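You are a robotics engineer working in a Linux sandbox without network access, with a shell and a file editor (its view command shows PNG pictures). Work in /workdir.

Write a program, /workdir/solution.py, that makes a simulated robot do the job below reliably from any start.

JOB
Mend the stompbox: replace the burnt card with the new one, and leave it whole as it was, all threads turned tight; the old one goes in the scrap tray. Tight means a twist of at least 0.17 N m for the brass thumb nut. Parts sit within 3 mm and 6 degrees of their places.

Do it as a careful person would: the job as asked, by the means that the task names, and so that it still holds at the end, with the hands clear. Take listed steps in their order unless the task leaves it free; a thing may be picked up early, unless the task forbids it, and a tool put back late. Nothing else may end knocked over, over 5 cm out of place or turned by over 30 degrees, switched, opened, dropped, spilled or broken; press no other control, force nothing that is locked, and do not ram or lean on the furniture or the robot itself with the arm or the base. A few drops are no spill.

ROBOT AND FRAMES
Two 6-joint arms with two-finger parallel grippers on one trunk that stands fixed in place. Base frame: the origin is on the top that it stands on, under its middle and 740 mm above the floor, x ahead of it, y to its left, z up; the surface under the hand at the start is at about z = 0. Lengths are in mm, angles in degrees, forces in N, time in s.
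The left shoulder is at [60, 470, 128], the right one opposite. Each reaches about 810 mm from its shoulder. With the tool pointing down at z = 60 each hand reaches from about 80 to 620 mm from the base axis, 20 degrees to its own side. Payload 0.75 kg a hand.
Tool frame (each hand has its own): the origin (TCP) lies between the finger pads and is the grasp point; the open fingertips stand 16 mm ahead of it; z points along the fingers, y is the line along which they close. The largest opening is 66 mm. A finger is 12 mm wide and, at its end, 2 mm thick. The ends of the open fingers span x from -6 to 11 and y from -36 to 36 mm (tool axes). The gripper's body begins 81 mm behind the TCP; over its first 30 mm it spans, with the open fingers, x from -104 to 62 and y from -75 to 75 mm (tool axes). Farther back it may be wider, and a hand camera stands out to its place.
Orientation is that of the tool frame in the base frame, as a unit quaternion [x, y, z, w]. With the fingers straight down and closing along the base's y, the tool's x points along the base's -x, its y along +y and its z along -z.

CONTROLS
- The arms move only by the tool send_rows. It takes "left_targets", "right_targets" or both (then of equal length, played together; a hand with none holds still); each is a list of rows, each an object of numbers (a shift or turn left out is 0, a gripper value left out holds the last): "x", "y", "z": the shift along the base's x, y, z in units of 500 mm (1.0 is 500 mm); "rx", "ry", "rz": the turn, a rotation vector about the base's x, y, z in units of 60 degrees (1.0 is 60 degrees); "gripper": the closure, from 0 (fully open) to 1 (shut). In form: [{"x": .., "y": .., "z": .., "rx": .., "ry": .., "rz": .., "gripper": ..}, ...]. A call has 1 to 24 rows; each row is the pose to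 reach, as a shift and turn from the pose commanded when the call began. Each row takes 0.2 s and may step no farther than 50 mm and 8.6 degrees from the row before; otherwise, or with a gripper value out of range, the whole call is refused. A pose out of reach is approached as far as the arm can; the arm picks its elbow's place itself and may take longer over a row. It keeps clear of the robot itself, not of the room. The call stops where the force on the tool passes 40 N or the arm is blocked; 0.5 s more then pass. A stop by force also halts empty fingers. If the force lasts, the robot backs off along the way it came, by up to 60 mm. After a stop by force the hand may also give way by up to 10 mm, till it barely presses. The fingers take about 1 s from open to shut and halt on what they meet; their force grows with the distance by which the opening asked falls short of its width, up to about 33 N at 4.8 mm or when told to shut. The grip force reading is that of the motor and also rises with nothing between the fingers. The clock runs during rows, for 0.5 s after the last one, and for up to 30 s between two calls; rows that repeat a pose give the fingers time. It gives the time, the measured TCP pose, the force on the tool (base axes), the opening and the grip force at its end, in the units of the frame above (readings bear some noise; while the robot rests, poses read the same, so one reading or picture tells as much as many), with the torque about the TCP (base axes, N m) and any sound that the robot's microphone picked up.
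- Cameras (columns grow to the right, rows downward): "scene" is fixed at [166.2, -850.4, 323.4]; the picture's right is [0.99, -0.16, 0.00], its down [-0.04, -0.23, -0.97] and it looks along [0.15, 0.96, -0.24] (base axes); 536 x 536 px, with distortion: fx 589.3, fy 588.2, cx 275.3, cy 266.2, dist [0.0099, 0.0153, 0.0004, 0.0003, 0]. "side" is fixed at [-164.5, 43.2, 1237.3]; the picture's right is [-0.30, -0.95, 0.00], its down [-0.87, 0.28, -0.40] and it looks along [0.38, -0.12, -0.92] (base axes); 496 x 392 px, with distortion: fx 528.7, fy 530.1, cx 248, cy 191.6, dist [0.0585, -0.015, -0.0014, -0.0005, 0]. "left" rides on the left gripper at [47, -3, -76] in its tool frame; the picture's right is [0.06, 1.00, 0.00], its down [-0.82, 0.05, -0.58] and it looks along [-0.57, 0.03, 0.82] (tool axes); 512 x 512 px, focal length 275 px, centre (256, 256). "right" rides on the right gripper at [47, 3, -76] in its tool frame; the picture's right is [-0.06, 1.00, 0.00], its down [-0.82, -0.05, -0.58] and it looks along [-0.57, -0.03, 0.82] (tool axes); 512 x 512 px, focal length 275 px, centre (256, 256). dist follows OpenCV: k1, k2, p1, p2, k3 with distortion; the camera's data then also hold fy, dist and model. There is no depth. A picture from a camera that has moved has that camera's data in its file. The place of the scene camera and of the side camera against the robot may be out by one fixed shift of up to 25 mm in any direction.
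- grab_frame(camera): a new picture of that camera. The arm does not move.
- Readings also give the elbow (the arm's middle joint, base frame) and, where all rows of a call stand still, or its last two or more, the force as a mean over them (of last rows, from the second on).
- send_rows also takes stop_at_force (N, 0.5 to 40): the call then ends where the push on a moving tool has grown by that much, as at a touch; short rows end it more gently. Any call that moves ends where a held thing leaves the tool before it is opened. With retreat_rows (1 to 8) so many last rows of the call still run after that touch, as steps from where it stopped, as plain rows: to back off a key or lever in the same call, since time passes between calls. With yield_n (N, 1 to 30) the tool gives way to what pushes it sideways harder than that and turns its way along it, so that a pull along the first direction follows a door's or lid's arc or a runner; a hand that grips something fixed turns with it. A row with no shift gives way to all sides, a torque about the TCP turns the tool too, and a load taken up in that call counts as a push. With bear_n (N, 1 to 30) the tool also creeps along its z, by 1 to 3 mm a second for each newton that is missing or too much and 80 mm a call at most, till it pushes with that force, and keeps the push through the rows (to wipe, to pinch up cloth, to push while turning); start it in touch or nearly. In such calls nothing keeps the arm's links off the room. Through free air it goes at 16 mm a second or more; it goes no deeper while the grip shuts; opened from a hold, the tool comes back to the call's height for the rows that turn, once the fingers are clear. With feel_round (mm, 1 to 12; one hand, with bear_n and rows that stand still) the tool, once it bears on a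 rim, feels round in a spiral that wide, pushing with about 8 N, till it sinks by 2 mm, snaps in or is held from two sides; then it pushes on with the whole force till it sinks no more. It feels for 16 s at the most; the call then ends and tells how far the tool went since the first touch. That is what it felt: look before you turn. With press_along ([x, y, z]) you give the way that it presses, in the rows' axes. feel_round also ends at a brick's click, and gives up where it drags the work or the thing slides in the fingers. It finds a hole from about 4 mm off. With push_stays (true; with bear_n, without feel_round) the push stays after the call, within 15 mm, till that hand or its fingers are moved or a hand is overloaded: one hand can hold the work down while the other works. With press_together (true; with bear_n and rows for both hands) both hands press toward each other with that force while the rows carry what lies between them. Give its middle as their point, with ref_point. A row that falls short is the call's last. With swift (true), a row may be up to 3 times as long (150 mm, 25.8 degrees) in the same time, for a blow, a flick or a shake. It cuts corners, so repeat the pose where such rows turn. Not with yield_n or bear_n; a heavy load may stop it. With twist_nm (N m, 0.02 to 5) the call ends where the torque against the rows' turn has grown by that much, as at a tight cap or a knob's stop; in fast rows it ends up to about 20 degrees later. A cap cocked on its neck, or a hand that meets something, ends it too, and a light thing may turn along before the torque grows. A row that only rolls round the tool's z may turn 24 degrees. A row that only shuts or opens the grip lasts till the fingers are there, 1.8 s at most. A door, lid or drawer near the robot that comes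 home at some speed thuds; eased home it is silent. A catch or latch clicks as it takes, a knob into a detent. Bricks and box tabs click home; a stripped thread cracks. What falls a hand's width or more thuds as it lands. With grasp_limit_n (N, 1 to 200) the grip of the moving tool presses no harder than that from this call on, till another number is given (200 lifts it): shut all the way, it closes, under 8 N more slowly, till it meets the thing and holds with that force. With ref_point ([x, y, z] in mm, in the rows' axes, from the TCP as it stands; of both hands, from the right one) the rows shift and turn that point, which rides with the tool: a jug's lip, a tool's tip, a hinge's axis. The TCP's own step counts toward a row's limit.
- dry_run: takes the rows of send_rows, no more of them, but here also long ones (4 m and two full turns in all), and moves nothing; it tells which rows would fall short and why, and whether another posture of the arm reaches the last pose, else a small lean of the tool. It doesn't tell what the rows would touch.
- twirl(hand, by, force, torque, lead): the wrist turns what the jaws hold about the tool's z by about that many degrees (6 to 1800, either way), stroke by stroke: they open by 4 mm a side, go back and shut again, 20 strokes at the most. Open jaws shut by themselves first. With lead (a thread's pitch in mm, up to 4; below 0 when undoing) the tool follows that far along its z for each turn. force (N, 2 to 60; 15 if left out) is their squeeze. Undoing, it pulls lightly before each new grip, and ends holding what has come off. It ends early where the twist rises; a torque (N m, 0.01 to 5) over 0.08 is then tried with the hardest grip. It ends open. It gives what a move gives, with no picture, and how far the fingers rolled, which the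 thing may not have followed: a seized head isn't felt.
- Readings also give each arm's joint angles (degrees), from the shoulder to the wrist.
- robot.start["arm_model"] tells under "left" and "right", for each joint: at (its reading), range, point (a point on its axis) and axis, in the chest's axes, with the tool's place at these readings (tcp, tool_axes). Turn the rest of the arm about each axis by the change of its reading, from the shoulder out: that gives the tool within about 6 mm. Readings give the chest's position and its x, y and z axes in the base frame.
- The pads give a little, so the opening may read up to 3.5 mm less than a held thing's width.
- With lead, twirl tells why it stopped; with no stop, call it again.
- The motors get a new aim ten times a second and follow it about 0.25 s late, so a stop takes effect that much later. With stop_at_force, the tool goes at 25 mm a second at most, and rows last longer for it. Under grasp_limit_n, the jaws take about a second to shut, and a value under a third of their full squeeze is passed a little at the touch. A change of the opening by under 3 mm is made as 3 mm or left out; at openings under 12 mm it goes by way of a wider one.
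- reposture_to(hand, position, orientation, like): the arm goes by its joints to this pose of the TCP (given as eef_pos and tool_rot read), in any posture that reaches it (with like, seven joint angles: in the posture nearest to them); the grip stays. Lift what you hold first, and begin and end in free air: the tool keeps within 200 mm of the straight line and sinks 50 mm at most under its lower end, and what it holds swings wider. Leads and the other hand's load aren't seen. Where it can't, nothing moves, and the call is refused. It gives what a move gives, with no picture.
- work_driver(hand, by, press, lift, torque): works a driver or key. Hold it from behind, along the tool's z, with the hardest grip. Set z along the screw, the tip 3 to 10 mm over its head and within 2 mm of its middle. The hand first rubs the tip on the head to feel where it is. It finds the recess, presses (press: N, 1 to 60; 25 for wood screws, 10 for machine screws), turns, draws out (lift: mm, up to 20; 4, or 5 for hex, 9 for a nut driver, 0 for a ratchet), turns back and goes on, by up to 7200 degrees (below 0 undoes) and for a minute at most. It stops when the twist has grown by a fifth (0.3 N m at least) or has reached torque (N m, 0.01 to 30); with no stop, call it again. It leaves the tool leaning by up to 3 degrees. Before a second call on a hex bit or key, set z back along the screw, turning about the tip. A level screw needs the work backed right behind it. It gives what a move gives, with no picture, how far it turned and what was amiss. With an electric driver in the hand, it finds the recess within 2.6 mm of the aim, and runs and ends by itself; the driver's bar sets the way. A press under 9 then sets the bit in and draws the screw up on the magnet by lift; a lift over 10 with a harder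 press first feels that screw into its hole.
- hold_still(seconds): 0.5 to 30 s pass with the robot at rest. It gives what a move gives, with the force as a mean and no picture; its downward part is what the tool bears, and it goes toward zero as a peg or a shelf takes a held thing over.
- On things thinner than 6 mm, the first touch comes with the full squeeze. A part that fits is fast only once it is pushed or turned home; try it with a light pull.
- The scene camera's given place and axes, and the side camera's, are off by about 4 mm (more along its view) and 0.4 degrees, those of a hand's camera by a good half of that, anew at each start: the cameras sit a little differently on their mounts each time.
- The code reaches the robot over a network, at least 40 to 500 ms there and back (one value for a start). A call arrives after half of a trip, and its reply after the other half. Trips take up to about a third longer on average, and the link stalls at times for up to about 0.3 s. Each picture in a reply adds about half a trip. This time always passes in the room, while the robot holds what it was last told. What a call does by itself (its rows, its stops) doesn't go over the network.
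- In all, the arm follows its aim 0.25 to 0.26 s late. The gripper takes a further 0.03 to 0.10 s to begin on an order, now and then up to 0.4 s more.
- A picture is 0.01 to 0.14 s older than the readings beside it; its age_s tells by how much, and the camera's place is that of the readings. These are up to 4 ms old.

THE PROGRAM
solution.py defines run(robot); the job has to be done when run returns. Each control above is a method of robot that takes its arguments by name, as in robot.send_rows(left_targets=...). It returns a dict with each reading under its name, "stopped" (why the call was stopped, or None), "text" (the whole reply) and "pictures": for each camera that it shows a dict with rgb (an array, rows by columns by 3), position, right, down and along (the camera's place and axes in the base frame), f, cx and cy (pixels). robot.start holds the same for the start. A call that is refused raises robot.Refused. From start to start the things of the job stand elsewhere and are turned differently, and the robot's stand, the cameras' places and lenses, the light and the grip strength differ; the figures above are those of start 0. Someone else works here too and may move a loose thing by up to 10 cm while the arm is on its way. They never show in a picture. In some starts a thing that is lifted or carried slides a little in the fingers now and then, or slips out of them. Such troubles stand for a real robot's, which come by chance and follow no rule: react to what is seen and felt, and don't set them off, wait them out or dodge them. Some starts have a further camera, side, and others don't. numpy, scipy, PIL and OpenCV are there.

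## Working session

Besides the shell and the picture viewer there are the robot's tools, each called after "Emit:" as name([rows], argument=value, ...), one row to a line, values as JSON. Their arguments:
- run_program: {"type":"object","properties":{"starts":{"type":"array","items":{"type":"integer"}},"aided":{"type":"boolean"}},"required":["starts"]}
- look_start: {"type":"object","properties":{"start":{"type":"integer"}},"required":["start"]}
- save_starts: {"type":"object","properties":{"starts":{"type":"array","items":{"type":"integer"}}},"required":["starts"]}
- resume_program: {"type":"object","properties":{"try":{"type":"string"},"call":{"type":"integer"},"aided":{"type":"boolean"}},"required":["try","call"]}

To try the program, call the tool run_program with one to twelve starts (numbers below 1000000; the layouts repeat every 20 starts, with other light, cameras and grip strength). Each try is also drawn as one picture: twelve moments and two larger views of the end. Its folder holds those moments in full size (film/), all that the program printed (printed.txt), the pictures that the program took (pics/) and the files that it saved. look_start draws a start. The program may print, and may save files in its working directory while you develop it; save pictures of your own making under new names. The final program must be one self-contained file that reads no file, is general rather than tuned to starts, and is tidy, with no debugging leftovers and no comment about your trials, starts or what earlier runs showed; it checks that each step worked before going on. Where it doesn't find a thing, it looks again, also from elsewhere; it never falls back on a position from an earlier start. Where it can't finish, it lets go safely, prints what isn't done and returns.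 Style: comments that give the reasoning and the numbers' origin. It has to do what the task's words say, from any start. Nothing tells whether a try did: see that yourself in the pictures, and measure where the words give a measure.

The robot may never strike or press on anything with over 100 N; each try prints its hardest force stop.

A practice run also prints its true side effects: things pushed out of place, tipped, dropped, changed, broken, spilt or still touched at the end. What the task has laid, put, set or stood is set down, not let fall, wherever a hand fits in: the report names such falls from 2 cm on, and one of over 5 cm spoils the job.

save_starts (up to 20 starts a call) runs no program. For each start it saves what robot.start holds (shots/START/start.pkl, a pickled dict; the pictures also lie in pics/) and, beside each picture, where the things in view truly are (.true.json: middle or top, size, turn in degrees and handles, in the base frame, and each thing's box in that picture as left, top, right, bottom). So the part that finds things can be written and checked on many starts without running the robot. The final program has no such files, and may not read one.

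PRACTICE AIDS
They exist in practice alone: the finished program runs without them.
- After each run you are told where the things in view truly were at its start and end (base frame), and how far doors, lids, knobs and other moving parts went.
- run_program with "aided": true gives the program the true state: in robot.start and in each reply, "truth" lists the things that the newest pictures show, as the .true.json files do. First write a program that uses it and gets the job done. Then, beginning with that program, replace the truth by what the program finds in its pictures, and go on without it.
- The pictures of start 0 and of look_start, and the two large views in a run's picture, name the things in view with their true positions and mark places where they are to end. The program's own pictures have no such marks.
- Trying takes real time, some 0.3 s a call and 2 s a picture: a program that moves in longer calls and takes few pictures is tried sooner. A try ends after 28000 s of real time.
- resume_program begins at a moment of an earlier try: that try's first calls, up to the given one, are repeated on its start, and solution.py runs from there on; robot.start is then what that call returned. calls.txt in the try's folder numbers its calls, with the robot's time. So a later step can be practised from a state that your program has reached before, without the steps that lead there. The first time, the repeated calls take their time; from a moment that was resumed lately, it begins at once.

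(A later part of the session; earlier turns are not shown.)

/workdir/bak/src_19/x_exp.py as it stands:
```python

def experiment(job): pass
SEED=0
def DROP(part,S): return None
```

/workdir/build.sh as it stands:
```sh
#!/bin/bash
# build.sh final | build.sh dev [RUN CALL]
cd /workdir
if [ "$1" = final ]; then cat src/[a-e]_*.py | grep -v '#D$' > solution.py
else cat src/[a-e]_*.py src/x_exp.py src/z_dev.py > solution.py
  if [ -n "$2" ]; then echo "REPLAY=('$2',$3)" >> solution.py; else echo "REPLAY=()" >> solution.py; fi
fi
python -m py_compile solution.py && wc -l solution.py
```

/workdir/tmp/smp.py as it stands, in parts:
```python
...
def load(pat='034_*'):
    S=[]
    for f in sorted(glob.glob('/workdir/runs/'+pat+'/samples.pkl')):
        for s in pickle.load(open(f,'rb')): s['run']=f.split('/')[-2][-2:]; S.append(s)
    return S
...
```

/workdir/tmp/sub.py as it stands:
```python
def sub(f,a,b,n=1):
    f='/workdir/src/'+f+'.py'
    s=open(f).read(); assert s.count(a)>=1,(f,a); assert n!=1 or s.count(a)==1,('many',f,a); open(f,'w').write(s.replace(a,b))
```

Emit:
run_program(starts=[281,282,283,285,286,289], aided=true)

```text
start 281: the program ran to its end; ended at 413 s after 222 calls; force stops 0; side effects: none; picture: runs/071_start281/film.png
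truly, at the start (base frame, mm): stompbox middle [396.0, 21.0, 29.0], turned -98.0 degrees; stompbox cover middle [428.0, 16.0, 28.0], turned -98.0 degrees; new card middle [353.0, 229.0, 22.0], turned -91.0 degrees; brass thumb nut middle [436.0, 72.0, 55.0], turned -98.0 degrees; brass thumb nut middle [421.0, -39.0, 55.0], turned -98.0 degrees; scrap tray top [348.0, -203.0, 4.0], turned -80.0 degrees; scrap tray middle [348.0, -203.0, 13.0], turned -80.0 degrees; spares board middle [341.0, 229.0, 8.0], turned -91.0 degrees; stompbox leaflet middle [616.0, 0.0, 133.0], turned -80.0 degrees; red synth plug middle [320.0, 455.0, 7.0], turned -90.0 degrees; blue synth plug middle [320.0, -456.0, 7.0], turned -90.0 degrees; red synth plug middle [320.0, 480.0, 7.0], turned -90.0 degrees; red synth lead middle [436.0, 468.0, 2.0]; yellow synth plug middle [320.0, 502.0, 7.0], turned -90.0 degrees; blue synth plug middle [320.0, -481.0, 7.0], turned -90.0 degrees; blue synth lead middle [436.0, -468.0, 2.0]
truly, at the end (base frame, mm): stompbox middle [396.0, 20.0, 29.0], turned -98.0 degrees; stompbox cover middle [428.0, 16.0, 28.0], turned -98.0 degrees; new card middle [353.0, 229.0, 22.0], turned -91.0 degrees; brass thumb nut middle [361.0, 375.0, 9.0], turned 25.0 degrees; brass thumb nut middle [421.0, -40.0, 55.0], turned -98.0 degrees; scrap tray top [348.0, -203.0, 4.0], turned -80.0 degrees; spares board middle [341.0, 229.0, 8.0], turned -91.0 degrees; red synth plug middle [320.0, 455.0, 7.0], turned -90.0 degrees; blue synth plug middle [320.0, -456.0, 7.0], turned -90.0 degrees; red synth plug middle [320.0, 480.0, 7.0], turned -90.0 degrees; scrap tray middle [348.0, -203.0, 13.0], turned -80.0 degrees; blue synth plug middle [320.0, -481.0, 7.0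], turned -90.0 degrees; yellow synth plug middle [320.0, 502.0, 7.0], turned -90.0 degrees; green synth plug middle [320.0, -502.0, 7.0], turned -90.0 degrees; yellow synth plug middle [320.0, 526.0, 7.0], turned -90.0 degrees; green synth plug middle [320.0, -527.0, 7.0], turned -90.0 degrees
Setback: FLIPPED.
Setback: the thumb nut doesn't stand where it was set down.
Not done: take off the first nut; take off the second nut; take off the cover; put the burnt card in the tray; plug in the new card; put the cover back; tighten the first nut; tighten the second nut; see that the burnt card is still in the tray.

start 282: the program ran to its end; ended at 385 s after 187 calls; force stops 0; side effects: none; picture: runs/071_start282/film.png
truly, at the start (base frame, mm): stompbox middle [190.0, -7.0, 29.0], turned -94.0 degrees; stompbox cover middle [223.0, -9.0, 28.0], turned -94.0 degrees; new card middle [308.0, 237.0, 22.0], turned -54.0 degrees; brass thumb nut middle [227.0, 47.0, 55.0], turned -94.0 degrees; brass thumb nut middle [219.0, -65.0, 55.0], turned -94.0 degrees; scrap tray top [313.0, -199.0, 4.0], turned -74.0 degrees; scrap tray middle [313.0, -199.0, 13.0], turned -74.0 degrees; spares board middle [298.0, 230.0, 8.0], turned -54.0 degrees; stompbox leaflet middle [591.0, -22.0, 133.0], turned -87.0 degrees; blue synth lead middle [386.0, -468.0, 2.0]; blue synth plug middle [270.0, -456.0, 7.0], turned -90.0 degrees; blue synth plug middle [270.0, -481.0, 7.0], turned -90.0 degrees; green synth plug middle [270.0, -502.0, 7.0], turned -90.0 degrees; green synth lead middle [386.0, -514.0, 2.0]; red synth plug middle [270.0, 455.0, 7.0], turned -90.0 degrees; green synth plug middle [270.0, -527.0, 7.0], turned -90.0 degrees
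truly, at the end (base frame, mm): stompbox middle [190.0, -7.0, 29.0], turned -94.0 degrees; stompbox cover middle [223.0, -9.0, 28.0], turned -94.0 degrees; new card middle [308.0, 237.0, 22.0], turned -54.0 degrees; brass thumb nut middle [210.0, 140.0, 9.0], turned 165.0 degrees; brass thumb nut middle [219.0, -65.0, 55.0], turned -94.0 degrees; scrap tray top [313.0, -199.0, 4.0], turned -74.0 degrees; spares board middle [298.0, 230.0, 8.0], turned -54.0 degrees; blue synth plug middle [270.0, -456.0, 7.0], turned -90.0 degrees; red synth plug middle [270.0, 455.0, 7.0], turned -90.0 degrees; blue synth plug middle [270.0, -481.0, 7.0], turned -90.0 degrees; red synth plug middle [270.0, 480.0, 7.0], turned -90.0 degrees; scrap tray middle [313.0, -199.0, 13.0], turned -74.0 degrees; green synth plug middle [270.0, -502.0, 7.0], turned -90.0 degrees; yellow synth plug middle [270.0, 502.0, 7.0], turned -90.0 degrees; green synth plug middle [270.0, -527.0, 7.0], turned -90.0 degrees; yellow synth plug middle [270.0, 526.0, 7.0], turned -90.0 degrees
Setback: FLIPPED.
Setback: the thumb nut doesn't stand where it was set down.
Not done: take off the first nut; take off the second nut; take off the cover; put the burnt card in the tray; plug in the new card; put the cover back; tighten the first nut; tighten the second nut; see that the burnt card is still in the tray.

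start 283: the program ran to its end; ended at 255 s after 124 calls; force stops 0; side effects: none; picture: runs/071_start283/film.png
truly, at the start (base frame, mm): stompbox middle [282.0, 59.0, 29.0], turned -70.0 degrees; stompbox cover middle [313.0, 71.0, 28.0], turned -70.0 degrees; new card middle [246.0, 276.0, 22.0], turned -76.0 degrees; brass thumb nut middle [294.0, 123.0, 55.0], turned -70.0 degrees; brass thumb nut middle [332.0, 18.0, 55.0], turned -70.0 degrees; scrap tray top [261.0, -188.0, 4.0], turned -68.0 degrees; stompbox leaflet middle [533.0, 42.0, 133.0], turned -93.0 degrees; scrap tray middle [261.0, -188.0, 13.0], turned -68.0 degrees; spares board middle [235.0, 273.0, 8.0], turned -76.0 degrees; blue synth lead middle [336.0, -418.0, 2.0]; blue synth plug middle [220.0, -405.0, 7.0], turned -90.0 degrees; red synth plug middle [220.0, 506.0, 7.0], turned -90.0 degrees; red synth lead middle [336.0, 518.0, 2.0]; red synth plug middle [220.0, 530.0, 7.0], turned -90.0 degrees; blue synth plug middle [220.0, -431.0, 7.0], turned -90.0 degrees
truly, at the end (base frame, mm): stompbox middle [282.0, 59.0, 29.0], turned -70.0 degrees; stompbox cover middle [313.0, 70.0, 28.0], turned -70.0 degrees; new card middle [246.0, 276.0, 22.0], turned -76.0 degrees; brass thumb nut middle [379.0, 259.0, 9.0], turned -132.0 degrees; brass thumb nut middle [332.0, 18.0, 55.0], turned -70.0 degrees; scrap tray top [261.0, -188.0, 4.0], turned -68.0 degrees; spares board middle [235.0, 273.0, 8.0], turned -76.0 degrees; blue synth plug middle [220.0, -405.0, 7.0], turned -90.0 degrees; blue synth plug middle [220.0, -431.0, 7.0], turned -90.0 degrees; green synth plug middle [220.0, -451.0, 7.0], turned -90.0 degrees; scrap tray middle [261.0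, -188.0, 13.0], turned -68.0 degrees; green synth plug middle [220.0, -477.0, 7.0], turned -90.0 degrees; blue synth lead middle [336.0, -418.0, 2.0]; white synth plug middle [220.0, -497.0, 7.0], turned -90.0 degrees; red synth plug middle [220.0, 506.0, 7.0], turned -90.0 degrees; green synth lead middle [336.0, -464.0, 2.0]
Setback: FLIPPED.
Not done: take off the first nut; take off the second nut; take off the cover; put the burnt card in the tray; plug in the new card; put the cover back; tighten the first nut; tighten the second nut; see that the burnt card is still in the tray.

start 285: the program ran to its end; ended at 257 s after 133 calls; force stops 0; side effects: none; picture: runs/071_start285/film.png
truly, at the start (base frame, mm): stompbox middle [205.0, 20.0, 29.0], turned -148.0 degrees; stompbox cover middle [223.0, -8.0, 28.0], turned -148.0 degrees; new card middle [355.0, 235.0, 22.0], turned -96.0 degrees; brass thumb nut middle [270.0, 22.0, 55.0], turned -148.0 degrees; brass thumb nut middle [176.0, -38.0, 55.0], turned -148.0 degrees; scrap tray top [345.0, -234.0, 4.0], turned -94.0 degrees; scrap tray middle [345.0, -234.0, 13.0], turned -94.0 degrees; spares board middle [343.0, 236.0, 8.0], turned -96.0 degrees; stompbox leaflet middle [618.0, 18.0, 133.0], turned -79.0 degrees; blue synth plug middle [320.0, -456.0, 7.0], turned -90.0 degrees; blue synth plug middle [320.0, -481.0, 7.0], turned -90.0 degrees; blue synth lead middle [436.0, -468.0, 2.0]
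truly, at the end (base frame, mm): stompbox middle [205.0, 20.0, 29.0], turned -148.0 degrees; stompbox cover middle [223.0, -8.0, 28.0], turned -148.0 degrees; new card middle [357.0, 234.0, 22.0], turned -96.0 degrees; brass thumb nut middle [365.0, -5.0, 9.0], turned -87.0 degrees; brass thumb nut middle [176.0, -38.0, 55.0], turned -148.0 degrees; scrap tray top [345.0, -234.0, 4.0], turned -94.0 degrees; spares board middle [343.0, 236.0, 8.0], turned -96.0 degrees; red synth plug middle [320.0, 455.0, 7.0], turned -90.0 degrees; blue synth plug middle [320.0, -456.0, 7.0], turned -90.0 degrees; scrap tray middle [345.0, -234.0, 13.0], turned -94.0 degrees; red synth plug middle [320.0, 480.0, 7.0], turned -90.0 degrees; blue synth plug middle [320.0, -481.0, 7.0], turned -90.0 degrees; yellow synth plug middle [320.0, 502.0, 7.0], turned -90.0 degrees; yellow synth plug middle [320.0, 526.0, 7.0], turned -90.0 degrees; green synth plug middle [320.0, -527.0, 7.0], turned -90.0 degrees; purple synth plug middle [320.0, 548.0, 7.0], turned -90.0 degrees
Setback: FLIPPED.
Not done: take off the first nut; take off the second nut; take off the cover; put the burnt card in the tray; plug in the new card; put the cover back; tighten the first nut; tighten the second nut; see that the burnt card is still in the tray.

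start 286: the program ran to its end; ended at 385 s after 194 calls; force stops 0; side effects: none; picture: runs/071_start286/film.png
truly, at the start (base frame, mm): stompbox middle [356.0, -21.0, 29.0], turned -66.0 degrees; stompbox cover middle [386.0, -8.0, 28.0], turned -66.0 degrees; new card middle [309.0, 230.0, 22.0], turned -79.0 degrees; brass thumb nut middle [363.0, 43.0, 55.0], turned -66.0 degrees; brass thumb nut middle [409.0, -59.0, 55.0], turned -66.0 degrees; scrap tray top [290.0, -231.0, 4.0], turned -121.0 degrees; scrap tray middle [290.0, -231.0, 13.0], turned -121.0 degrees; spares board middle [297.0, 228.0, 8.0], turned -79.0 degrees; stompbox leaflet middle [575.0, 3.0, 133.0], turned -92.0 degrees; blue synth plug middle [270.0, -456.0, 7.0], turned -90.0 degrees; blue synth plug middle [270.0, -481.0, 7.0], turned -90.0 degrees; blue synth lead middle [386.0, -468.0, 2.0]; red synth plug middle [270.0, 455.0, 7.0], turned -90.0 degrees; green synth plug middle [270.0, -502.0, 7.0], turned -90.0 degrees; red synth lead middle [386.0, 468.0, 2.0]; red synth plug middle [270.0, 480.0, 7.0], turned -90.0 degrees
truly, at the end (base frame, mm): stompbox middle [356.0, -21.0, 29.0], turned -66.0 degrees; stompbox cover middle [386.0, -8.0, 28.0], turned -66.0 degrees; new card middle [309.0, 230.0, 22.0], turned -79.0 degrees; brass thumb nut middle [233.0, 68.0, 9.0], turned 100.0 degrees; brass thumb nut middle [409.0, -59.0, 55.0], turned -66.0 degrees; scrap tray top [290.0, -231.0, 4.0], turned -121.0 degrees; scrap tray middle [290.0, -231.0, 13.0], turned -121.0 degrees; spares board middle [297.0, 228.0, 8.0], turned -79.0 degrees; red synth plug middle [270.0, 455.0, 7.0], turned -90.0 degrees; blue synth plug middle [270.0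, -456.0, 7.0], turned -90.0 degrees; red synth plug middle [270.0, 480.0, 7.0], turned -90.0 degrees; blue synth plug middle [270.0, -481.0, 7.0], turned -90.0 degrees; yellow synth plug middle [270.0, 502.0, 7.0], turned -90.0 degrees; green synth plug middle [270.0, -502.0, 7.0], turned -90.0 degrees; yellow synth plug middle [270.0, 526.0, 7.0], turned -90.0 degrees; green synth plug middle [270.0, -527.0, 7.0], turned -90.0 degrees
Setback: FLIPPED.
Setback: the thumb nut doesn't stand where it was set down.
Not done: take off the first nut; take off the second nut; take off the cover; put the burnt card in the tray; plug in the new card; put the cover back; tighten the first nut; tighten the second nut; see that the burnt card is still in the tray.

start 289: the program ran to its end; ended at 399 s after 196 calls; force stops 0; side effects: none; picture: runs/071_start289/film.png
truly, at the start (base frame, mm): stompbox middle [239.0, 29.0, 29.0], turned -125.0 degrees; stompbox cover middle [266.0, 10.0, 28.0], turned -125.0 degrees; new card middle [360.0, 213.0, 22.0], turned -87.0 degrees; brass thumb nut middle [299.0, 55.0, 55.0], turned -125.0 degrees; brass thumb nut middle [234.0, -36.0, 55.0], turned -125.0 degrees; scrap tray top [360.0, -227.0, 4.0], turned -89.0 degrees; scrap tray middle [360.0, -227.0, 13.0], turned -89.0 degrees; spares board middle [348.0, 212.0, 8.0], turned -87.0 degrees; stompbox leaflet middle [649.0, -9.0, 133.0], turned -93.0 degrees; red synth plug middle [320.0, 455.0, 7.0], turned -90.0 degrees; blue synth plug middle [320.0, -456.0, 7.0], turned -90.0 degrees; red synth plug middle [320.0, 480.0, 7.0], turned -90.0 degrees; red synth lead middle [436.0, 468.0, 2.0]; blue synth plug middle [320.0, -481.0, 7.0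], turned -90.0 degrees; yellow synth plug middle [320.0, 502.0, 7.0], turned -90.0 degrees; blue synth lead middle [436.0, -468.0, 2.0]
truly, at the end (base frame, mm): stompbox middle [239.0, 29.0, 29.0], turned -125.0 degrees; stompbox cover middle [266.0, 10.0, 28.0], turned -125.0 degrees; new card middle [360.0, 213.0, 22.0], turned -87.0 degrees; brass thumb nut middle [165.0, 210.0, 9.0], turned 68.0 degrees; brass thumb nut middle [234.0, -35.0, 55.0], turned -125.0 degrees; scrap tray top [360.0, -227.0, 4.0], turned -89.0 degrees; red synth plug middle [320.0, 455.0, 7.0], turned -90.0 degrees; red synth plug middle [320.0, 480.0, 7.0], turned -90.0 degrees; blue synth plug middle [320.0, -456.0, 7.0], turned -90.0 degrees; scrap tray middle [360.0, -227.0, 13.0], turned -89.0 degrees; spares board middle [348.0, 212.0, 8.0], turned -87.0 degrees; yellow synth plug middle [320.0, 502.0, 7.0], turned -90.0 degrees; blue synth plug middle [320.0, -481.0, 7.0], turned -90.0 degrees; yellow synth plug middle [320.0, 526.0, 7.0], turned -90.0 degrees; green synth plug middle [320.0, -502.0, 7.0], turned -90.0 degrees; purple synth plug middle [320.0, 548.0, 7.0], turned -90.0 degrees
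Setback: FLIPPED.
Setback: the thumb nut doesn't stand where it was set down.
Setback: the thumb nut slipped out of the fingers.
Not done: take off the first nut; take off the second nut; take off the cover; put the burnt card in the tray; plug in the new card; put the cover back; tighten the first nut; tighten the second nut; see that the burnt card is still in the tray.
```

```bash
cd /workdir && for d in runs/071_*; do echo == $d; awk '/SETBACK FLIPPED/{f=1} f' $d/log.txt | grep "SETBACK\|stray at\|any grip\|HEARD\|SHORT\|hold\|END" | cut -c1-100; done; python - <<'E'
import pickle,glob
for d in sorted(glob.glob('/workdir/runs/071_*')):
    C=pickle.load(open(d+'/calls.pkl','rb'))
    last=[t for n,a,r in C for t in r.get('truth',[]) if t['name']=='brass thumb nut' and t['centre'][2]<45]
    seq=[last[0]['tilt']]
    for t in last:
        if abs(t['tilt']-seq[-1])>25: seq.append(t['tilt'])
    print(d[-12:],last[-1]['centre'],last[-1]['tilt'],seq)
E
```

```text
== runs/071_start281
135 SETBACK FLIPPED
147   stray at [469.09 220.98  11.61] tilt 90 room 48 reach 479
147 any grip cost 168 16.5 tilt 3 against 90 squeeze 0
156 hold thumb nut 16.8
175 SETBACK the thumb nut doesn't stand where it was set down
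186   stray at [361.69 359.95  12.15] tilt 91 room 49 reach 321
186 any grip cost 48 25 tilt 41 against 50 squeeze 0
198 hold thumb nut 23.4
219 END
== runs/071_start282
102 SETBACK FLIPPED
112   stray at [215.51 130.55  17.65] tilt 90 room 46 reach 373
112 any grip cost 167 16.5 tilt 1 against 90 squeeze 0
124 hold thumb nut 16.8
146 SETBACK the thumb nut doesn't stand where it was set down
156   stray at [219.75 139.29   8.2 ] tilt 46 room 38 reach 367
156 any grip cost 20 25 tilt 36 against 10 squeeze 0
166 hold thumb nut 23.6
184 END
== runs/071_start283
99 SETBACK FLIPPED
120 END
== runs/071_start285
104 SETBACK FLIPPED
130 END
== runs/071_start286
105 SETBACK FLIPPED
115   stray at [258.25  88.73  10.83] tilt 86 room 45 reach 430
115 any grip cost 180 16.5 tilt 5 against 90 squeeze 0
124 hold thumb nut 16.8
148 SETBACK the thumb nut doesn't stand where it was set down
159   stray at [261.18  84.74   6.15] tilt 55 room 46 reach 435
159 any grip cost 27 25 tilt 15 against 40 squeeze 0
170 hold thumb nut 23.8
190 END
== runs/071_start289
111 SETBACK FLIPPED
122   stray at [192.85 183.1   23.48] tilt 87 room 46 reach 316
122 any grip cost 168 16.5 tilt 3 against 90 squeeze 0
133 hold thumb nut 16.9
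157 SETBACK the thumb nut doesn't stand where it was set down
169   stray at [161.99 202.63  16.48] tilt 40 room 82 reach 286
169 any grip cost 16 25 tilt 40 against 0 squeeze 0
178 hold thumb nut 23.8
181 SHORT stopped in row 4 (left hand): the held thing left the tool; the commanded pose is now the 
183 SETBACK the thumb nut slipped out of the fingers
194   stray at [156.97 205.6    9.59] tilt 0 room 88 reach 282
195 END
071_start281 [361.0, 375.0, 9.0] 0 [0, 88, 46, 90, 36, 0]
071_start282 [210.0, 140.0, 9.0] 0 [0, 37, 86, 40, 6]
071_start283 [379.0, 259.0, 9.0] 0 [0, 75, 11]
071_start285 [365.0, -5.0, 9.0] 0 [0, 74, 44, 0]
071_start286 [233.0, 68.0, 9.0] 0 [0, 26, 92, 39, 8]
071_start289 [165.0, 210.0, 9.0] 0 [3, 92, 59, 33, 0]
```

```bash
cd /workdir && cp src/x_exp.py bak/x_exp_nut.py && printf '\ndef experiment(job): pass\nSEED=0\ndef DROP(part,S): return None\n' > src/x_exp.py && PYTHONPATH=tmp python - <<'E'
from sub import sub
sub('b_parts',"""NUT_GRIPS = [((0, 0, z),""","""# A nut is taken across its rim, or by its faces if it has rolled up against something.
NUT_GRIPS = [((0, 0, z),""")
E
./build.sh final && awk 'length>120{print FILENAME": "FNR": "length}' solution.py; grep -n "say(\|rep(\|dbg\|LOG\|TRUTH\|#D\|open(\|pickle" solution.py; diff bak/solution_final_069.py solution.py; cp solution.py bak/solution_final_072.py; cp -r src bak/src_20
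```

```text
1920 solution.py
429a430
> # A nut is taken across its rim, or by its faces if it has rolled up against something.
430a432
> NUT_GRIPS += [((0, 0, 8.25), (0, 0, 1), 16.5)]
1562a1565,1566
>                 # Taken by its top and bottom, a part would be set down on a finger.
>                 cost += 40 * abs(closing[2])
```

Emit:
run_program(starts=[292,293,294,295,296,297,298,299,300,301,302,303])

```text
start 292: the program ran to its end; ended at 1034 s after 578 calls; force stops 0; side effects: none; picture: runs/072_start292/film.png
truly, at the start (base frame, mm): stompbox middle [391.0, -18.0, 29.0], turned -97.0 degrees; stompbox cover middle [423.0, -22.0, 28.0], turned -97.0 degrees; new card middle [362.0, 165.0, 22.0], turned -96.0 degrees; brass thumb nut middle [430.0, 34.0, 55.0], turned -97.0 degrees; brass thumb nut middle [417.0, -77.0, 55.0], turned -97.0 degrees; scrap tray top [361.0, -231.0, 4.0], turned -107.0 degrees; spares board middle [350.0, 166.0, 8.0], turned -96.0 degrees; scrap tray middle [361.0, -231.0, 13.0], turned -107.0 degrees; stompbox leaflet middle [614.0, -67.0, 133.0], turned -93.0 degrees; red synth plug middle [320.0, 405.0, 7.0], turned -90.0 degrees; red synth plug middle [320.0, 430.0, 7.0], turned -90.0 degrees; red synth lead middle [436.0, 418.0, 2.0]; yellow synth plug middle [320.0, 452.0, 7.0], turned -90.0 degrees; blue synth plug middle [320.0, -506.0, 7.0], turned -90.0 degrees; yellow synth plug middle [320.0, 476.0, 7.0], turned -90.0 degrees; yellow synth lead middle [436.0, 464.0, 2.0]
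truly, at the end (base frame, mm): stompbox middle [387.0, -18.0, 29.0], turned -98.0 degrees; stompbox cover middle [421.0, -22.0, 28.0], turned -98.0 degrees; new card middle [420.0, -23.0, 22.0], turned -99.0 degrees; brass thumb nut middle [428.0, 33.0, 55.0], turned 120.0 degrees; brass thumb nut middle [411.0, -78.0, 55.0], turned 104.0 degrees; burnt card middle [358.0, -229.0, 17.0], turned -106.0 degrees; scrap tray top [361.0, -231.0, 4.0], turned -107.0 degrees; red synth plug middle [320.0, 405.0, 7.0], turned -90.0 degrees; red synth plug middle [320.0, 430.0, 7.0], turned -90.0 degrees; yellow synth plug middle [320.0, 452.0, 7.0], turned -90.0 degrees; yellow synth plug middle [320.0, 476.0, 7.0], turned -90.0 degrees; scrap tray middle [361.0, -231.0, 13.0], turned -107.0 degrees; purple synth plug middle [320.0, 498.0, 7.0], turned -90.0 degrees; blue synth plug middle [320.0, -506.0, 7.0], turned -90.0 degrees; purple synth plug middle [320.0, 522.0, 7.0], turned -90.0 degrees; spares board middle [349.0, 166.0, 8.0], turned -96.0 degrees
The stompbox is mended.

start 293: the program ran to its end; ended at 1168 s after 693 calls; force stops 0; side effects: none; picture: runs/072_start293/film.png
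truly, at the start (base frame, mm): stompbox middle [359.0, 25.0, 29.0], turned -61.0 degrees; stompbox cover middle [388.0, 41.0, 28.0], turned -61.0 degrees; new card middle [306.0, 229.0, 22.0], turned -81.0 degrees; brass thumb nut middle [361.0, 90.0, 55.0], turned -61.0 degrees; brass thumb nut middle [415.0, -9.0, 55.0], turned -61.0 degrees; scrap tray top [313.0, -226.0, 4.0], turned -81.0 degrees; spares board middle [294.0, 227.0, 8.0], turned -81.0 degrees; scrap tray middle [313.0, -226.0, 13.0], turned -81.0 degrees; stompbox leaflet middle [590.0, -29.0, 133.0], turned -96.0 degrees; red synth plug middle [270.0, 455.0, 7.0], turned -90.0 degrees; red synth lead middle [386.0, 468.0, 2.0]; red synth plug middle [270.0, 480.0, 7.0], turned -90.0 degrees; yellow synth plug middle [270.0, 502.0, 7.0], turned -90.0 degrees
truly, at the end (base frame, mm): stompbox middle [353.0, 23.0, 29.0], turned -64.0 degrees; stompbox cover middle [383.0, 36.0, 28.0], turned -65.0 degrees; new card middle [383.0, 37.0, 22.0], turned -65.0 degrees; brass thumb nut middle [358.0, 88.0, 55.0], turned 129.0 degrees; brass thumb nut middle [407.0, -13.0, 55.0], turned 104.0 degrees; burnt card middle [308.0, -229.0, 17.0], turned -81.0 degrees; scrap tray top [313.0, -226.0, 4.0], turned -81.0 degrees; red synth plug middle [270.0, 455.0, 7.0], turned -90.0 degrees; spares board middle [294.0, 227.0, 8.0], turned -81.0 degrees; blue synth plug middle [270.0, -456.0, 7.0], turned -90.0 degrees; scrap tray middle [313.0, -226.0, 13.0], turned -81.0 degrees; red synth plug middle [270.0, 480.0, 7.0], turned -90.0 degrees; blue synth plug middle [270.0, -481.0, 7.0], turned -90.0 degrees; yellow synth plug middle [270.0, 502.0, 7.0], turned -90.0 degrees; green synth plug middle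 [270.0, -502.0, 7.0], turned -90.0 degrees; yellow synth plug middle [270.0, 526.0, 7.0], turned -90.0 degrees
Setback: the thumb nut isn't between the fingers.
The stompbox is mended.

start 294: the program ran to its end; ended at 1164 s after 551 calls; force stops 0; side effects: none; picture: runs/072_start294/film.png
truly, at the start (base frame, mm): stompbox middle [229.0, 8.0, 29.0], turned -158.0 degrees; stompbox cover middle [241.0, -23.0, 28.0], turned -158.0 degrees; new card middle [303.0, 211.0, 22.0], turned -83.0 degrees; brass thumb nut middle [293.0, -2.0, 55.0], turned -158.0 degrees; brass thumb nut middle [189.0, -44.0, 55.0], turned -158.0 degrees; scrap tray top [306.0, -232.0, 4.0], turned -102.0 degrees; spares board middle [291.0, 209.0, 8.0], turned -83.0 degrees; scrap tray middle [306.0, -232.0, 13.0], turned -102.0 degrees; stompbox leaflet middle [575.0, -10.0, 133.0], turned -95.0 degrees; red synth plug middle [270.0, 456.0, 7.0], turned -90.0 degrees; blue synth plug middle [270.0, -455.0, 7.0], turned -90.0 degrees; blue synth lead middle [386.0, -468.0, 2.0]; red synth lead middle [386.0, 468.0, 2.0]; red synth plug middle [270.0, 480.0, 7.0], turned -90.0 degrees; blue synth plug middle [270.0, -481.0, 7.0], turned -90.0 degrees; yellow synth plug middle [270.0, 502.0, 7.0], turned -90.0 degrees
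truly, at the end (base frame, mm): stompbox middle [229.0, 16.0, 29.0], turned -160.0 degrees; stompbox cover middle [240.0, -13.0, 28.0], turned -160.0 degrees; new card middle [240.0, -15.0, 22.0], turned -159.0 degrees; brass thumb nut middle [292.0, 4.0, 55.0], turned -54.0 degrees; brass thumb nut middle [187.0, -34.0, 55.0], turned 54.0 degrees; burnt card middle [308.0, -230.0, 17.0], turned -102.0 degrees; scrap tray top [306.0, -232.0, 4.0], turned -102.0 degrees; blue synth plug middle [270.0, -455.0, 7.0], turned -90.0 degrees; scrap tray middle [306.0, -232.0, 13.0], turned -102.0 degrees; spares board middle [291.0, 209.0, 8.0], turned -83.0 degrees; red synth plug middle [270.0, 456.0, 7.0], turned -90.0 degrees; blue synth plug middle [270.0, -481.0, 7.0], turned -90.0 degrees; red synth plug middle [270.0, 480.0, 7.0], turned -90.0 degrees; green synth plug middle [270.0, -501.0, 7.0], turned -90.0 degrees; yellow synth plug middle [270.0, 502.0, 7.0], turned -90.0 degrees; green synth plug middle [270.0, -527.0, 7.0], turned -90.0 degrees
The stompbox is mended.

start 295: the program ran to its end; ended at 1102 s after 583 calls; force stops 0; side effects: none; picture: runs/072_start295/film.png
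truly, at the start (base frame, mm): stompbox middle [312.0, 25.0, 29.0], turned -122.0 degrees; stompbox cover middle [340.0, 8.0, 28.0], turned -122.0 degrees; new card middle [296.0, 227.0, 22.0], turned -98.0 degrees; brass thumb nut middle [370.0, 56.0, 55.0], turned -122.0 degrees; brass thumb nut middle [311.0, -40.0, 55.0], turned -122.0 degrees; scrap tray top [295.0, -219.0, 4.0], turned -97.0 degrees; scrap tray middle [295.0, -219.0, 13.0], turned -97.0 degrees; spares board middle [284.0, 229.0, 8.0], turned -98.0 degrees; stompbox leaflet middle [563.0, 24.0, 133.0], turned -92.0 degrees; blue synth plug middle [270.0, -456.0, 7.0], turned -90.0 degrees; blue synth lead middle [386.0, -468.0, 2.0]; blue synth plug middle [270.0, -481.0, 7.0], turned -90.0 degrees; red synth lead middle [386.0, 468.0, 2.0]; green synth plug middle [270.0, -502.0, 7.0], turned -90.0 degrees; green synth lead middle [386.0, -514.0, 2.0]; green synth plug middle [270.0, -527.0, 7.0], turned -90.0 degrees
truly, at the end (base frame, mm): stompbox middle [312.0, 32.0, 29.0], turned -121.0 degrees; stompbox cover middle [342.0, 16.0, 28.0], turned -121.0 degrees; new card middle [341.0, 16.0, 22.0], turned -121.0 degrees; brass thumb nut middle [369.0, 64.0, 55.0], turned 92.0 degrees; brass thumb nut middle [312.0, -33.0, 55.0], turned 84.0 degrees; burnt card middle [292.0, -220.0, 17.0], turned -99.0 degrees; scrap tray top [295.0, -219.0, 4.0], turned -97.0 degrees; spares board middle [284.0, 229.0, 8.0], turned -98.0 degrees; blue synth plug middle [270.0, -456.0, 7.0], turned -90.0 degrees; scrap tray middle [295.0, -219.0, 13.0], turned -97.0 degrees; blue synth plug middle [270.0, -481.0, 7.0], turned -90.0 degrees; green synth plug middle [270.0, -502.0, 7.0], turned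 -90.0 degrees; green synth plug middle [270.0, -527.0, 7.0], turned -90.0 degrees; white synth plug middle [270.0, -548.0, 7.0], turned -90.0 degrees; blue synth lead middle [386.0, -468.0, 2.0]; white synth plug middle [270.0, -573.0, 7.0], turned -90.0 degrees
The stompbox is mended.

start 296: the program ran to its end; ended at 996 s after 529 calls; force stops 0; side effects: none; picture: runs/072_start296/film.png
truly, at the start (base frame, mm): stompbox middle [186.0, 14.0, 29.0], turned -52.0 degrees; stompbox cover middle [211.0, 35.0, 28.0], turned -52.0 degrees; new card middle [294.0, 211.0, 22.0], turned -88.0 degrees; brass thumb nut middle [177.0, 79.0, 55.0], turned -52.0 degrees; brass thumb nut middle [246.0, -9.0, 55.0], turned -52.0 degrees; scrap tray top [307.0, -187.0, 4.0], turned -70.0 degrees; spares board middle [282.0, 210.0, 8.0], turned -88.0 degrees; scrap tray middle [307.0, -187.0, 13.0], turned -70.0 degrees; stompbox leaflet middle [573.0, 17.0, 133.0], turned -78.0 degrees; red synth plug middle [270.0, 455.0, 7.0], turned -90.0 degrees; red synth lead middle [386.0, 468.0, 2.0]; red synth plug middle [270.0, 480.0, 7.0], turned -90.0 degrees; yellow synth lead middle [386.0, 514.0, 2.0]; purple synth lead middle [386.0, 560.0, 2.0]
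truly, at the end (base frame, mm): stompbox middle [185.0, 14.0, 29.0], turned -51.0 degrees; stompbox cover middle [211.0, 33.0, 28.0], turned -52.0 degrees; new card middle [211.0, 34.0, 22.0], turned -51.0 degrees; brass thumb nut middle [176.0, 78.0, 55.0], turned 160.0 degrees; brass thumb nut middle [246.0, -9.0, 55.0], turned 133.0 degrees; burnt card middle [308.0, -187.0, 17.0], turned -71.0 degrees; scrap tray top [307.0, -187.0, 4.0], turned -70.0 degrees; red synth plug middle [270.0, 455.0, 7.0], turned -90.0 degrees; spares board middle [282.0, 210.0, 8.0], turned -88.0 degrees; blue synth plug middle [270.0, -456.0, 7.0], turned -90.0 degrees; blue synth plug middle [270.0, -481.0, 7.0], turned -90.0 degrees; scrap tray middle [307.0, -187.0, 13.0], turned -70.0 degrees; green synth plug middle [270.0, -502.0, 7.0], turned -90.0 degrees; green synth plug middle [270.0, -527.0, 7.0], turned -90.0 degrees; white synth plug middle [270.0, -548.0, 7.0], turned -90.0 degrees; red synth lead middle [386.0, 468.0, 2.0]
The stompbox is mended.

start 297: the program ran to its end; ended at 1027 s after 565 calls; force stops 0; side effects: none; picture: runs/072_start297/film.png
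truly, at the start (base frame, mm): stompbox middle [184.0, 3.0, 29.0], turned -38.0 degrees; stompbox cover middle [204.0, 29.0, 28.0], turned -38.0 degrees; new card middle [297.0, 223.0, 22.0], turned -97.0 degrees; brass thumb nut middle [160.0, 64.0, 55.0], turned -38.0 degrees; brass thumb nut middle [248.0, -6.0, 55.0], turned -38.0 degrees; scrap tray top [294.0, -209.0, 4.0], turned -93.0 degrees; spares board middle [286.0, 224.0, 8.0], turned -97.0 degrees; scrap tray middle [294.0, -209.0, 13.0], turned -93.0 degrees; stompbox leaflet middle [561.0, -31.0, 133.0], turned -105.0 degrees; red synth plug middle [270.0, 455.0, 7.0], turned -90.0 degrees; red synth lead middle [386.0, 468.0, 2.0]; red synth plug middle [270.0, 480.0, 7.0], turned -90.0 degrees; blue synth plug middle [270.0, -456.0, 7.0], turned -90.0 degrees; yellow synth plug middle [270.0, 502.0, 7.0], turned -90.0 degrees; blue synth lead middle [386.0, -468.0, 2.0]; yellow synth lead middle [386.0, 514.0, 2.0]
truly, at the end (base frame, mm): stompbox middle [180.0, -8.0, 29.0], turned -40.0 degrees; stompbox cover middle [201.0, 17.0, 28.0], turned -41.0 degrees; new card middle [201.0, 17.0, 22.0], turned -41.0 degrees; brass thumb nut middle [158.0, 53.0, 55.0], turned 174.0 degrees; brass thumb nut middle [244.0, -19.0, 55.0], turned 158.0 degrees; burnt card middle [293.0, -210.0, 17.0], turned -91.0 degrees; scrap tray top [294.0, -209.0, 4.0], turned -93.0 degrees; spares board middle [285.0, 224.0, 8.0], turned -97.0 degrees; red synth plug middle [270.0, 455.0, 7.0], turned -90.0 degrees; scrap tray middle [294.0, -209.0, 13.0], turned -93.0 degrees; blue synth plug middle [270.0, -456.0, 7.0], turned -90.0 degrees; red synth plug middle [270.0, 480.0, 7.0], turned -90.0 degrees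; blue synth plug middle [270.0, -481.0, 7.0], turned -90.0 degrees; yellow synth plug middle [270.0, 502.0, 7.0], turned -90.0 degrees; green synth plug middle [270.0, -502.0, 7.0], turned -90.0 degrees; yellow synth plug middle [270.0, 526.0, 7.0], turned -90.0 degrees
The stompbox is mended.

start 298: the program ran to its end; ended at 1019 s after 569 calls; force stops 0; side effects: none; picture: runs/072_start298/film.png
truly, at the start (base frame, mm): stompbox middle [223.0, -3.0, 29.0], turned -142.0 degrees; stompbox cover middle [243.0, -29.0, 28.0], turned -142.0 degrees; new card middle [306.0, 227.0, 22.0], turned -80.0 degrees; brass thumb nut middle [287.0, 5.0, 55.0], turned -142.0 degrees; brass thumb nut middle [199.0, -63.0, 55.0], turned -142.0 degrees; scrap tray top [313.0, -223.0, 4.0], turned -66.0 degrees; spares board middle [294.0, 225.0, 8.0], turned -80.0 degrees; scrap tray middle [313.0, -223.0, 13.0], turned -66.0 degrees; stompbox leaflet middle [566.0, 28.0, 133.0], turned -89.0 degrees; red synth lead middle [386.0, 468.0, 2.0]; blue synth plug middle [270.0, -456.0, 7.0], turned -90.0 degrees; red synth plug middle [270.0, 480.0, 7.0], turned -90.0 degrees; yellow synth plug middle [270.0, 502.0, 7.0], turned -90.0 degrees; blue synth plug middle [270.0, -481.0, 7.0], turned -90.0 degrees; blue synth lead middle [386.0, -468.0, 2.0]; yellow synth lead middle [386.0, 514.0, 2.0]
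truly, at the end (base frame, mm): stompbox middle [226.0, 2.0, 29.0], turned -143.0 degrees; stompbox cover middle [246.0, -24.0, 28.0], turned -143.0 degrees; new card middle [246.0, -24.0, 22.0], turned -143.0 degrees; brass thumb nut middle [290.0, 10.0, 55.0], turned 59.0 degrees; brass thumb nut middle [201.0, -58.0, 55.0], turned 48.0 degrees; burnt card middle [314.0, -221.0, 17.0], turned -68.0 degrees; scrap tray top [313.0, -223.0, 4.0], turned -66.0 degrees; spares board middle [293.0, 225.0, 8.0], turned -80.0 degrees; blue synth plug middle [270.0, -456.0, 7.0], turned -90.0 degrees; scrap tray middle [313.0, -223.0, 13.0], turned -66.0 degrees; red synth plug middle [270.0, 480.0, 7.0], turned -90.0 degrees; blue synth plug middle [270.0, -481.0, 7.0], turned -90.0 degrees; yellow synth plug middle [270.0, 502.0, 7.0], turned -90.0 degrees; green synth plug middle [270.0, -502.0, 7.0], turned -90.0 degrees; yellow synth plug middle [270.0, 526.0, 7.0], turned -90.0 degrees; green synth plug middle [270.0, -527.0, 7.0], turned -90.0 degrees
The stompbox is mended.

start 299: the program ran to its end; ended at 1037 s after 612 calls; force stops 0; side effects: none; picture: runs/072_start299/film.png
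truly, at the start (base frame, mm): stompbox middle [270.0, -26.0, 29.0], turned -105.0 degrees; stompbox cover middle [302.0, -35.0, 28.0], turned -105.0 degrees; new card middle [312.0, 208.0, 22.0], turned -118.0 degrees; brass thumb nut middle [316.0, 19.0, 55.0], turned -105.0 degrees; brass thumb nut middle [287.0, -89.0, 55.0], turned -105.0 degrees; scrap tray top [285.0, -206.0, 4.0], turned -92.0 degrees; scrap tray middle [285.0, -206.0, 13.0], turned -92.0 degrees; spares board middle [302.0, 214.0, 8.0], turned -118.0 degrees; stompbox leaflet middle [565.0, -8.0, 133.0], turned -89.0 degrees; blue synth plug middle [270.0, -456.0, 7.0], turned -90.0 degrees; blue synth lead middle [386.0, -468.0, 2.0]; blue synth plug middle [270.0, -481.0, 7.0], turned -90.0 degrees; green synth plug middle [270.0, -502.0, 7.0], turned -90.0 degrees; green synth lead middle [386.0, -514.0, 2.0]; green synth plug middle [270.0, -527.0, 7.0], turned -90.0 degrees; white synth plug middle [270.0, -548.0, 7.0], turned -90.0 degrees
truly, at the end (base frame, mm): stompbox middle [270.0, -23.0, 29.0], turned -105.0 degrees; stompbox cover middle [302.0, -31.0, 28.0], turned -105.0 degrees; new card middle [302.0, -32.0, 22.0], turned -105.0 degrees; brass thumb nut middle [316.0, 22.0, 55.0], turned 104.0 degrees; brass thumb nut middle [287.0, -86.0, 55.0], turned 109.0 degrees; burnt card middle [286.0, -204.0, 17.0], turned -92.0 degrees; scrap tray top [286.0, -206.0, 4.0], turned -92.0 degrees; blue synth plug middle [270.0, -456.0, 7.0], turned -90.0 degrees; scrap tray middle [286.0, -206.0, 13.0], turned -92.0 degrees; spares board middle [302.0, 214.0, 8.0], turned -117.0 degrees; blue synth plug middle [270.0, -481.0, 7.0], turned -90.0 degrees; green synth plug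 middle [270.0, -502.0, 7.0], turned -90.0 degrees; green synth plug middle [270.0, -527.0, 7.0], turned -90.0 degrees; white synth plug middle [270.0, -548.0, 7.0], turned -90.0 degrees; blue synth lead middle [386.0, -468.0, 2.0]; white synth plug middle [270.0, -573.0, 7.0], turned -90.0 degrees
The stompbox is mended.

start 300: the program ran to its end; ended at 939 s after 573 calls; force stops 0; side effects: none; picture: runs/072_start300/film.png
truly, at the start (base frame, mm): stompbox middle [238.0, -70.0, 29.0], turned -42.0 degrees; stompbox cover middle [260.0, -45.0, 28.0], turned -42.0 degrees; new card middle [344.0, 157.0, 22.0], turned -94.0 degrees; brass thumb nut middle [219.0, -8.0, 55.0], turned -42.0 degrees; brass thumb nut middle [302.0, -83.0, 55.0], turned -42.0 degrees; scrap tray top [361.0, -273.0, 4.0], turned -73.0 degrees; scrap tray middle [361.0, -273.0, 13.0], turned -73.0 degrees; spares board middle [332.0, 158.0, 8.0], turned -94.0 degrees; blue synth plug middle [320.0, -505.0, 7.0], turned -90.0 degrees; stompbox leaflet middle [633.0, -27.0, 133.0], turned -85.0 degrees; blue synth lead middle [436.0, -518.0, 2.0]; green synth lead middle [436.0, -564.0, 2.0]
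truly, at the end (base frame, mm): stompbox middle [235.0, -68.0, 29.0], turned -41.0 degrees; stompbox cover middle [257.0, -42.0, 28.0], turned -41.0 degrees; new card middle [257.0, -43.0, 22.0], turned -41.0 degrees; brass thumb nut middle [214.0, -6.0, 55.0], turned 159.0 degrees; brass thumb nut middle [299.0, -79.0, 55.0], turned 171.0 degrees; burnt card middle [364.0, -276.0, 17.0], turned -74.0 degrees; scrap tray top [361.0, -273.0, 4.0], turned -73.0 degrees; red synth plug middle [320.0, 406.0, 7.0], turned -90.0 degrees; red synth plug middle [320.0, 430.0, 7.0], turned -90.0 degrees; scrap tray middle [361.0, -273.0, 13.0], turned -73.0 degrees; yellow synth plug middle [320.0, 452.0, 7.0], turned -90.0 degrees; yellow synth plug middle [320.0, 477.0, 7.0], turned -90.0 degrees; purple synth plug middle [320.0, 498.0, 7.0], turned -90.0 degrees; blue synth plug middle [320.0, -505.0, 7.0], turned -90.0 degrees; spares board middle [332.0, 158.0, 8.0], turned -94.0 degrees; purple synth plug middle [320.0, 523.0, 7.0], turned -90.0 degrees
The stompbox is mended.

start 301: the program ran to its end; ended at 1098 s after 576 calls; force stops 0; side effects: none; picture: runs/072_start301/film.png
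truly, at the start (base frame, mm): stompbox middle [396.0, 21.0, 29.0], turned -98.0 degrees; stompbox cover middle [428.0, 16.0, 28.0], turned -98.0 degrees; new card middle [353.0, 229.0, 22.0], turned -91.0 degrees; brass thumb nut middle [436.0, 72.0, 55.0], turned -98.0 degrees; brass thumb nut middle [421.0, -39.0, 55.0], turned -98.0 degrees; scrap tray top [348.0, -203.0, 4.0], turned -80.0 degrees; scrap tray middle [348.0, -203.0, 13.0], turned -80.0 degrees; spares board middle [341.0, 229.0, 8.0], turned -91.0 degrees; stompbox leaflet middle [616.0, 0.0, 133.0], turned -80.0 degrees; red synth plug middle [320.0, 455.0, 7.0], turned -90.0 degrees; blue synth plug middle [320.0, -456.0, 7.0], turned -90.0 degrees; red synth lead middle [436.0, 468.0, 2.0]; blue synth plug middle [320.0, -481.0, 7.0], turned -90.0 degrees; blue synth lead middle [436.0, -468.0, 2.0]; green synth plug middle [320.0, -502.0, 7.0], turned -90.0 degrees
truly, at the end (base frame, mm): stompbox middle [396.0, 23.0, 29.0], turned -97.0 degrees; stompbox cover middle [429.0, 18.0, 28.0], turned -98.0 degrees; new card middle [429.0, 19.0, 22.0], turned -97.0 degrees; brass thumb nut middle [436.0, 75.0, 55.0], turned 99.0 degrees; brass thumb nut middle [422.0, -36.0, 55.0], turned 104.0 degrees; burnt card middle [357.0, -201.0, 17.0], turned -79.0 degrees; scrap tray top [348.0, -203.0, 4.0], turned -80.0 degrees; spares board middle [341.0, 229.0, 8.0], turned -91.0 degrees; red synth plug middle [320.0, 455.0, 7.0], turned -90.0 degrees; blue synth plug middle [320.0, -456.0, 7.0], turned -90.0 degrees; scrap tray middle [348.0, -203.0, 13.0], turned -80.0 degrees; blue synth plug middle [320.0, -481.0, 7.0], turned -90.0 degrees; green synth plug middle [320.0, -502.0, 7.0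], turned -90.0 degrees; green synth plug middle [320.0, -527.0, 7.0], turned -90.0 degrees; white synth plug middle [320.0, -548.0, 7.0], turned -90.0 degrees; red synth lead middle [436.0, 468.0, 2.0]
The stompbox is mended.

start 302: the program ran to its end; ended at 1672 s after 962 calls; force stops 0; side effects: none; picture: runs/072_start302/film.png
truly, at the start (base frame, mm): stompbox middle [190.0, -7.0, 29.0], turned -94.0 degrees; stompbox cover middle [223.0, -9.0, 28.0], turned -94.0 degrees; new card middle [308.0, 237.0, 22.0], turned -54.0 degrees; brass thumb nut middle [227.0, 47.0, 55.0], turned -94.0 degrees; brass thumb nut middle [219.0, -65.0, 55.0], turned -94.0 degrees; scrap tray top [313.0, -199.0, 4.0], turned -74.0 degrees; scrap tray middle [313.0, -199.0, 13.0], turned -74.0 degrees; spares board middle [298.0, 230.0, 8.0], turned -54.0 degrees; stompbox leaflet middle [591.0, -22.0, 133.0], turned -87.0 degrees; red synth plug middle [270.0, 455.0, 7.0], turned -90.0 degrees; blue synth plug middle [270.0, -456.0, 7.0], turned -90.0 degrees; red synth lead middle [386.0, 468.0, 2.0]; blue synth lead middle [386.0, -468.0, 2.0]; red synth plug middle [270.0, 480.0, 7.0], turned -90.0 degrees; blue synth plug middle [270.0, -481.0, 7.0], turned -90.0 degrees; yellow synth plug middle [270.0, 502.0, 7.0], turned -90.0 degrees
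truly, at the end (base frame, mm): stompbox middle [188.0, -4.0, 29.0], turned -95.0 degrees; stompbox cover middle [220.0, -7.0, 28.0], turned 85.0 degrees; new card middle [221.0, -7.0, 22.0], turned -95.0 degrees; brass thumb nut middle [225.0, 49.0, 55.0], turned 104.0 degrees; brass thumb nut middle [216.0, -62.0, 55.0], turned 114.0 degrees; burnt card middle [312.0, -199.0, 17.0], turned -72.0 degrees; scrap tray top [313.0, -198.0, 4.0], turned -74.0 degrees; spares board middle [298.0, 230.0, 8.0], turned -54.0 degrees; red synth plug middle [270.0, 455.0, 7.0], turned -90.0 degrees; blue synth plug middle [270.0, -456.0, 7.0], turned -90.0 degrees; red synth plug middle [270.0, 480.0, 7.0], turned -90.0 degrees; blue synth plug middle [270.0, -481.0, 7.0], turned -90.0 degrees; scrap tray middle [313.0, -198.0, 13.0], turned -74.0 degrees; yellow synth plug middle [270.0, 502.0, 7.0], turned -90.0 degrees; green synth plug middle [270.0, -502.0, 7.0], turned -90.0 degrees; yellow synth plug middle [270.0, 526.0, 7.0], turned -90.0 degrees
Setback: the cover slipped out of the fingers.
Setback: the cover slipped out of the fingers.
Setback: the cover doesn't stand where it was set down.
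Setback: the cover doesn't stand where it was set down.
Setback: the cover slipped out of the fingers.
Setback: the thumb nut was lost from sight.
The stompbox is mended.

start 303: the program ran to its end; ended at 1152 s after 556 calls; force stops 0; side effects: none; picture: runs/072_start303/film.png
truly, at the start (base frame, mm): stompbox middle [282.0, 59.0, 29.0], turned -70.0 degrees; stompbox cover middle [313.0, 71.0, 28.0], turned -70.0 degrees; new card middle [246.0, 276.0, 22.0], turned -76.0 degrees; brass thumb nut middle [294.0, 123.0, 55.0], turned -70.0 degrees; brass thumb nut middle [332.0, 18.0, 55.0], turned -70.0 degrees; scrap tray top [261.0, -188.0, 4.0], turned -68.0 degrees; stompbox leaflet middle [533.0, 42.0, 133.0], turned -93.0 degrees; scrap tray middle [261.0, -188.0, 13.0], turned -68.0 degrees; spares board middle [235.0, 273.0, 8.0], turned -76.0 degrees; red synth plug middle [220.0, 506.0, 7.0], turned -90.0 degrees; blue synth lead middle [336.0, -418.0, 2.0]; red synth lead middle [336.0, 518.0, 2.0]; red synth plug middle [220.0, 530.0, 7.0], turned -90.0 degrees
truly, at the end (base frame, mm): stompbox middle [272.0, 48.0, 29.0], turned -70.0 degrees; stompbox cover middle [304.0, 59.0, 28.0], turned -69.0 degrees; new card middle [303.0, 60.0, 22.0], turned -70.0 degrees; brass thumb nut middle [284.0, 112.0, 55.0], turned 161.0 degrees; brass thumb nut middle [322.0, 7.0, 55.0], turned 129.0 degrees; burnt card middle [248.0, -191.0, 17.0], turned -69.0 degrees; scrap tray top [261.0, -188.0, 4.0], turned -68.0 degrees; spares board middle [235.0, 273.0, 8.0], turned -76.0 degrees; blue synth plug middle [220.0, -406.0, 7.0], turned -90.0 degrees; blue synth plug middle [220.0, -431.0, 7.0], turned -90.0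 degrees; green synth plug middle [220.0, -452.0, 7.0], turned -90.0 degrees; green synth plug middle [220.0, -477.0, 7.0], turned -90.0 degrees; scrap tray middle [261.0, -188.0, 13.0], turned -68.0 degrees; blue synth lead middle [336.0, -418.0, 2.0]; white synth plug middle [220.0, -498.0, 7.0], turned -90.0 degrees; red synth plug middle [220.0, 506.0, 7.0], turned -90.0 degrees
The stompbox is mended.
```

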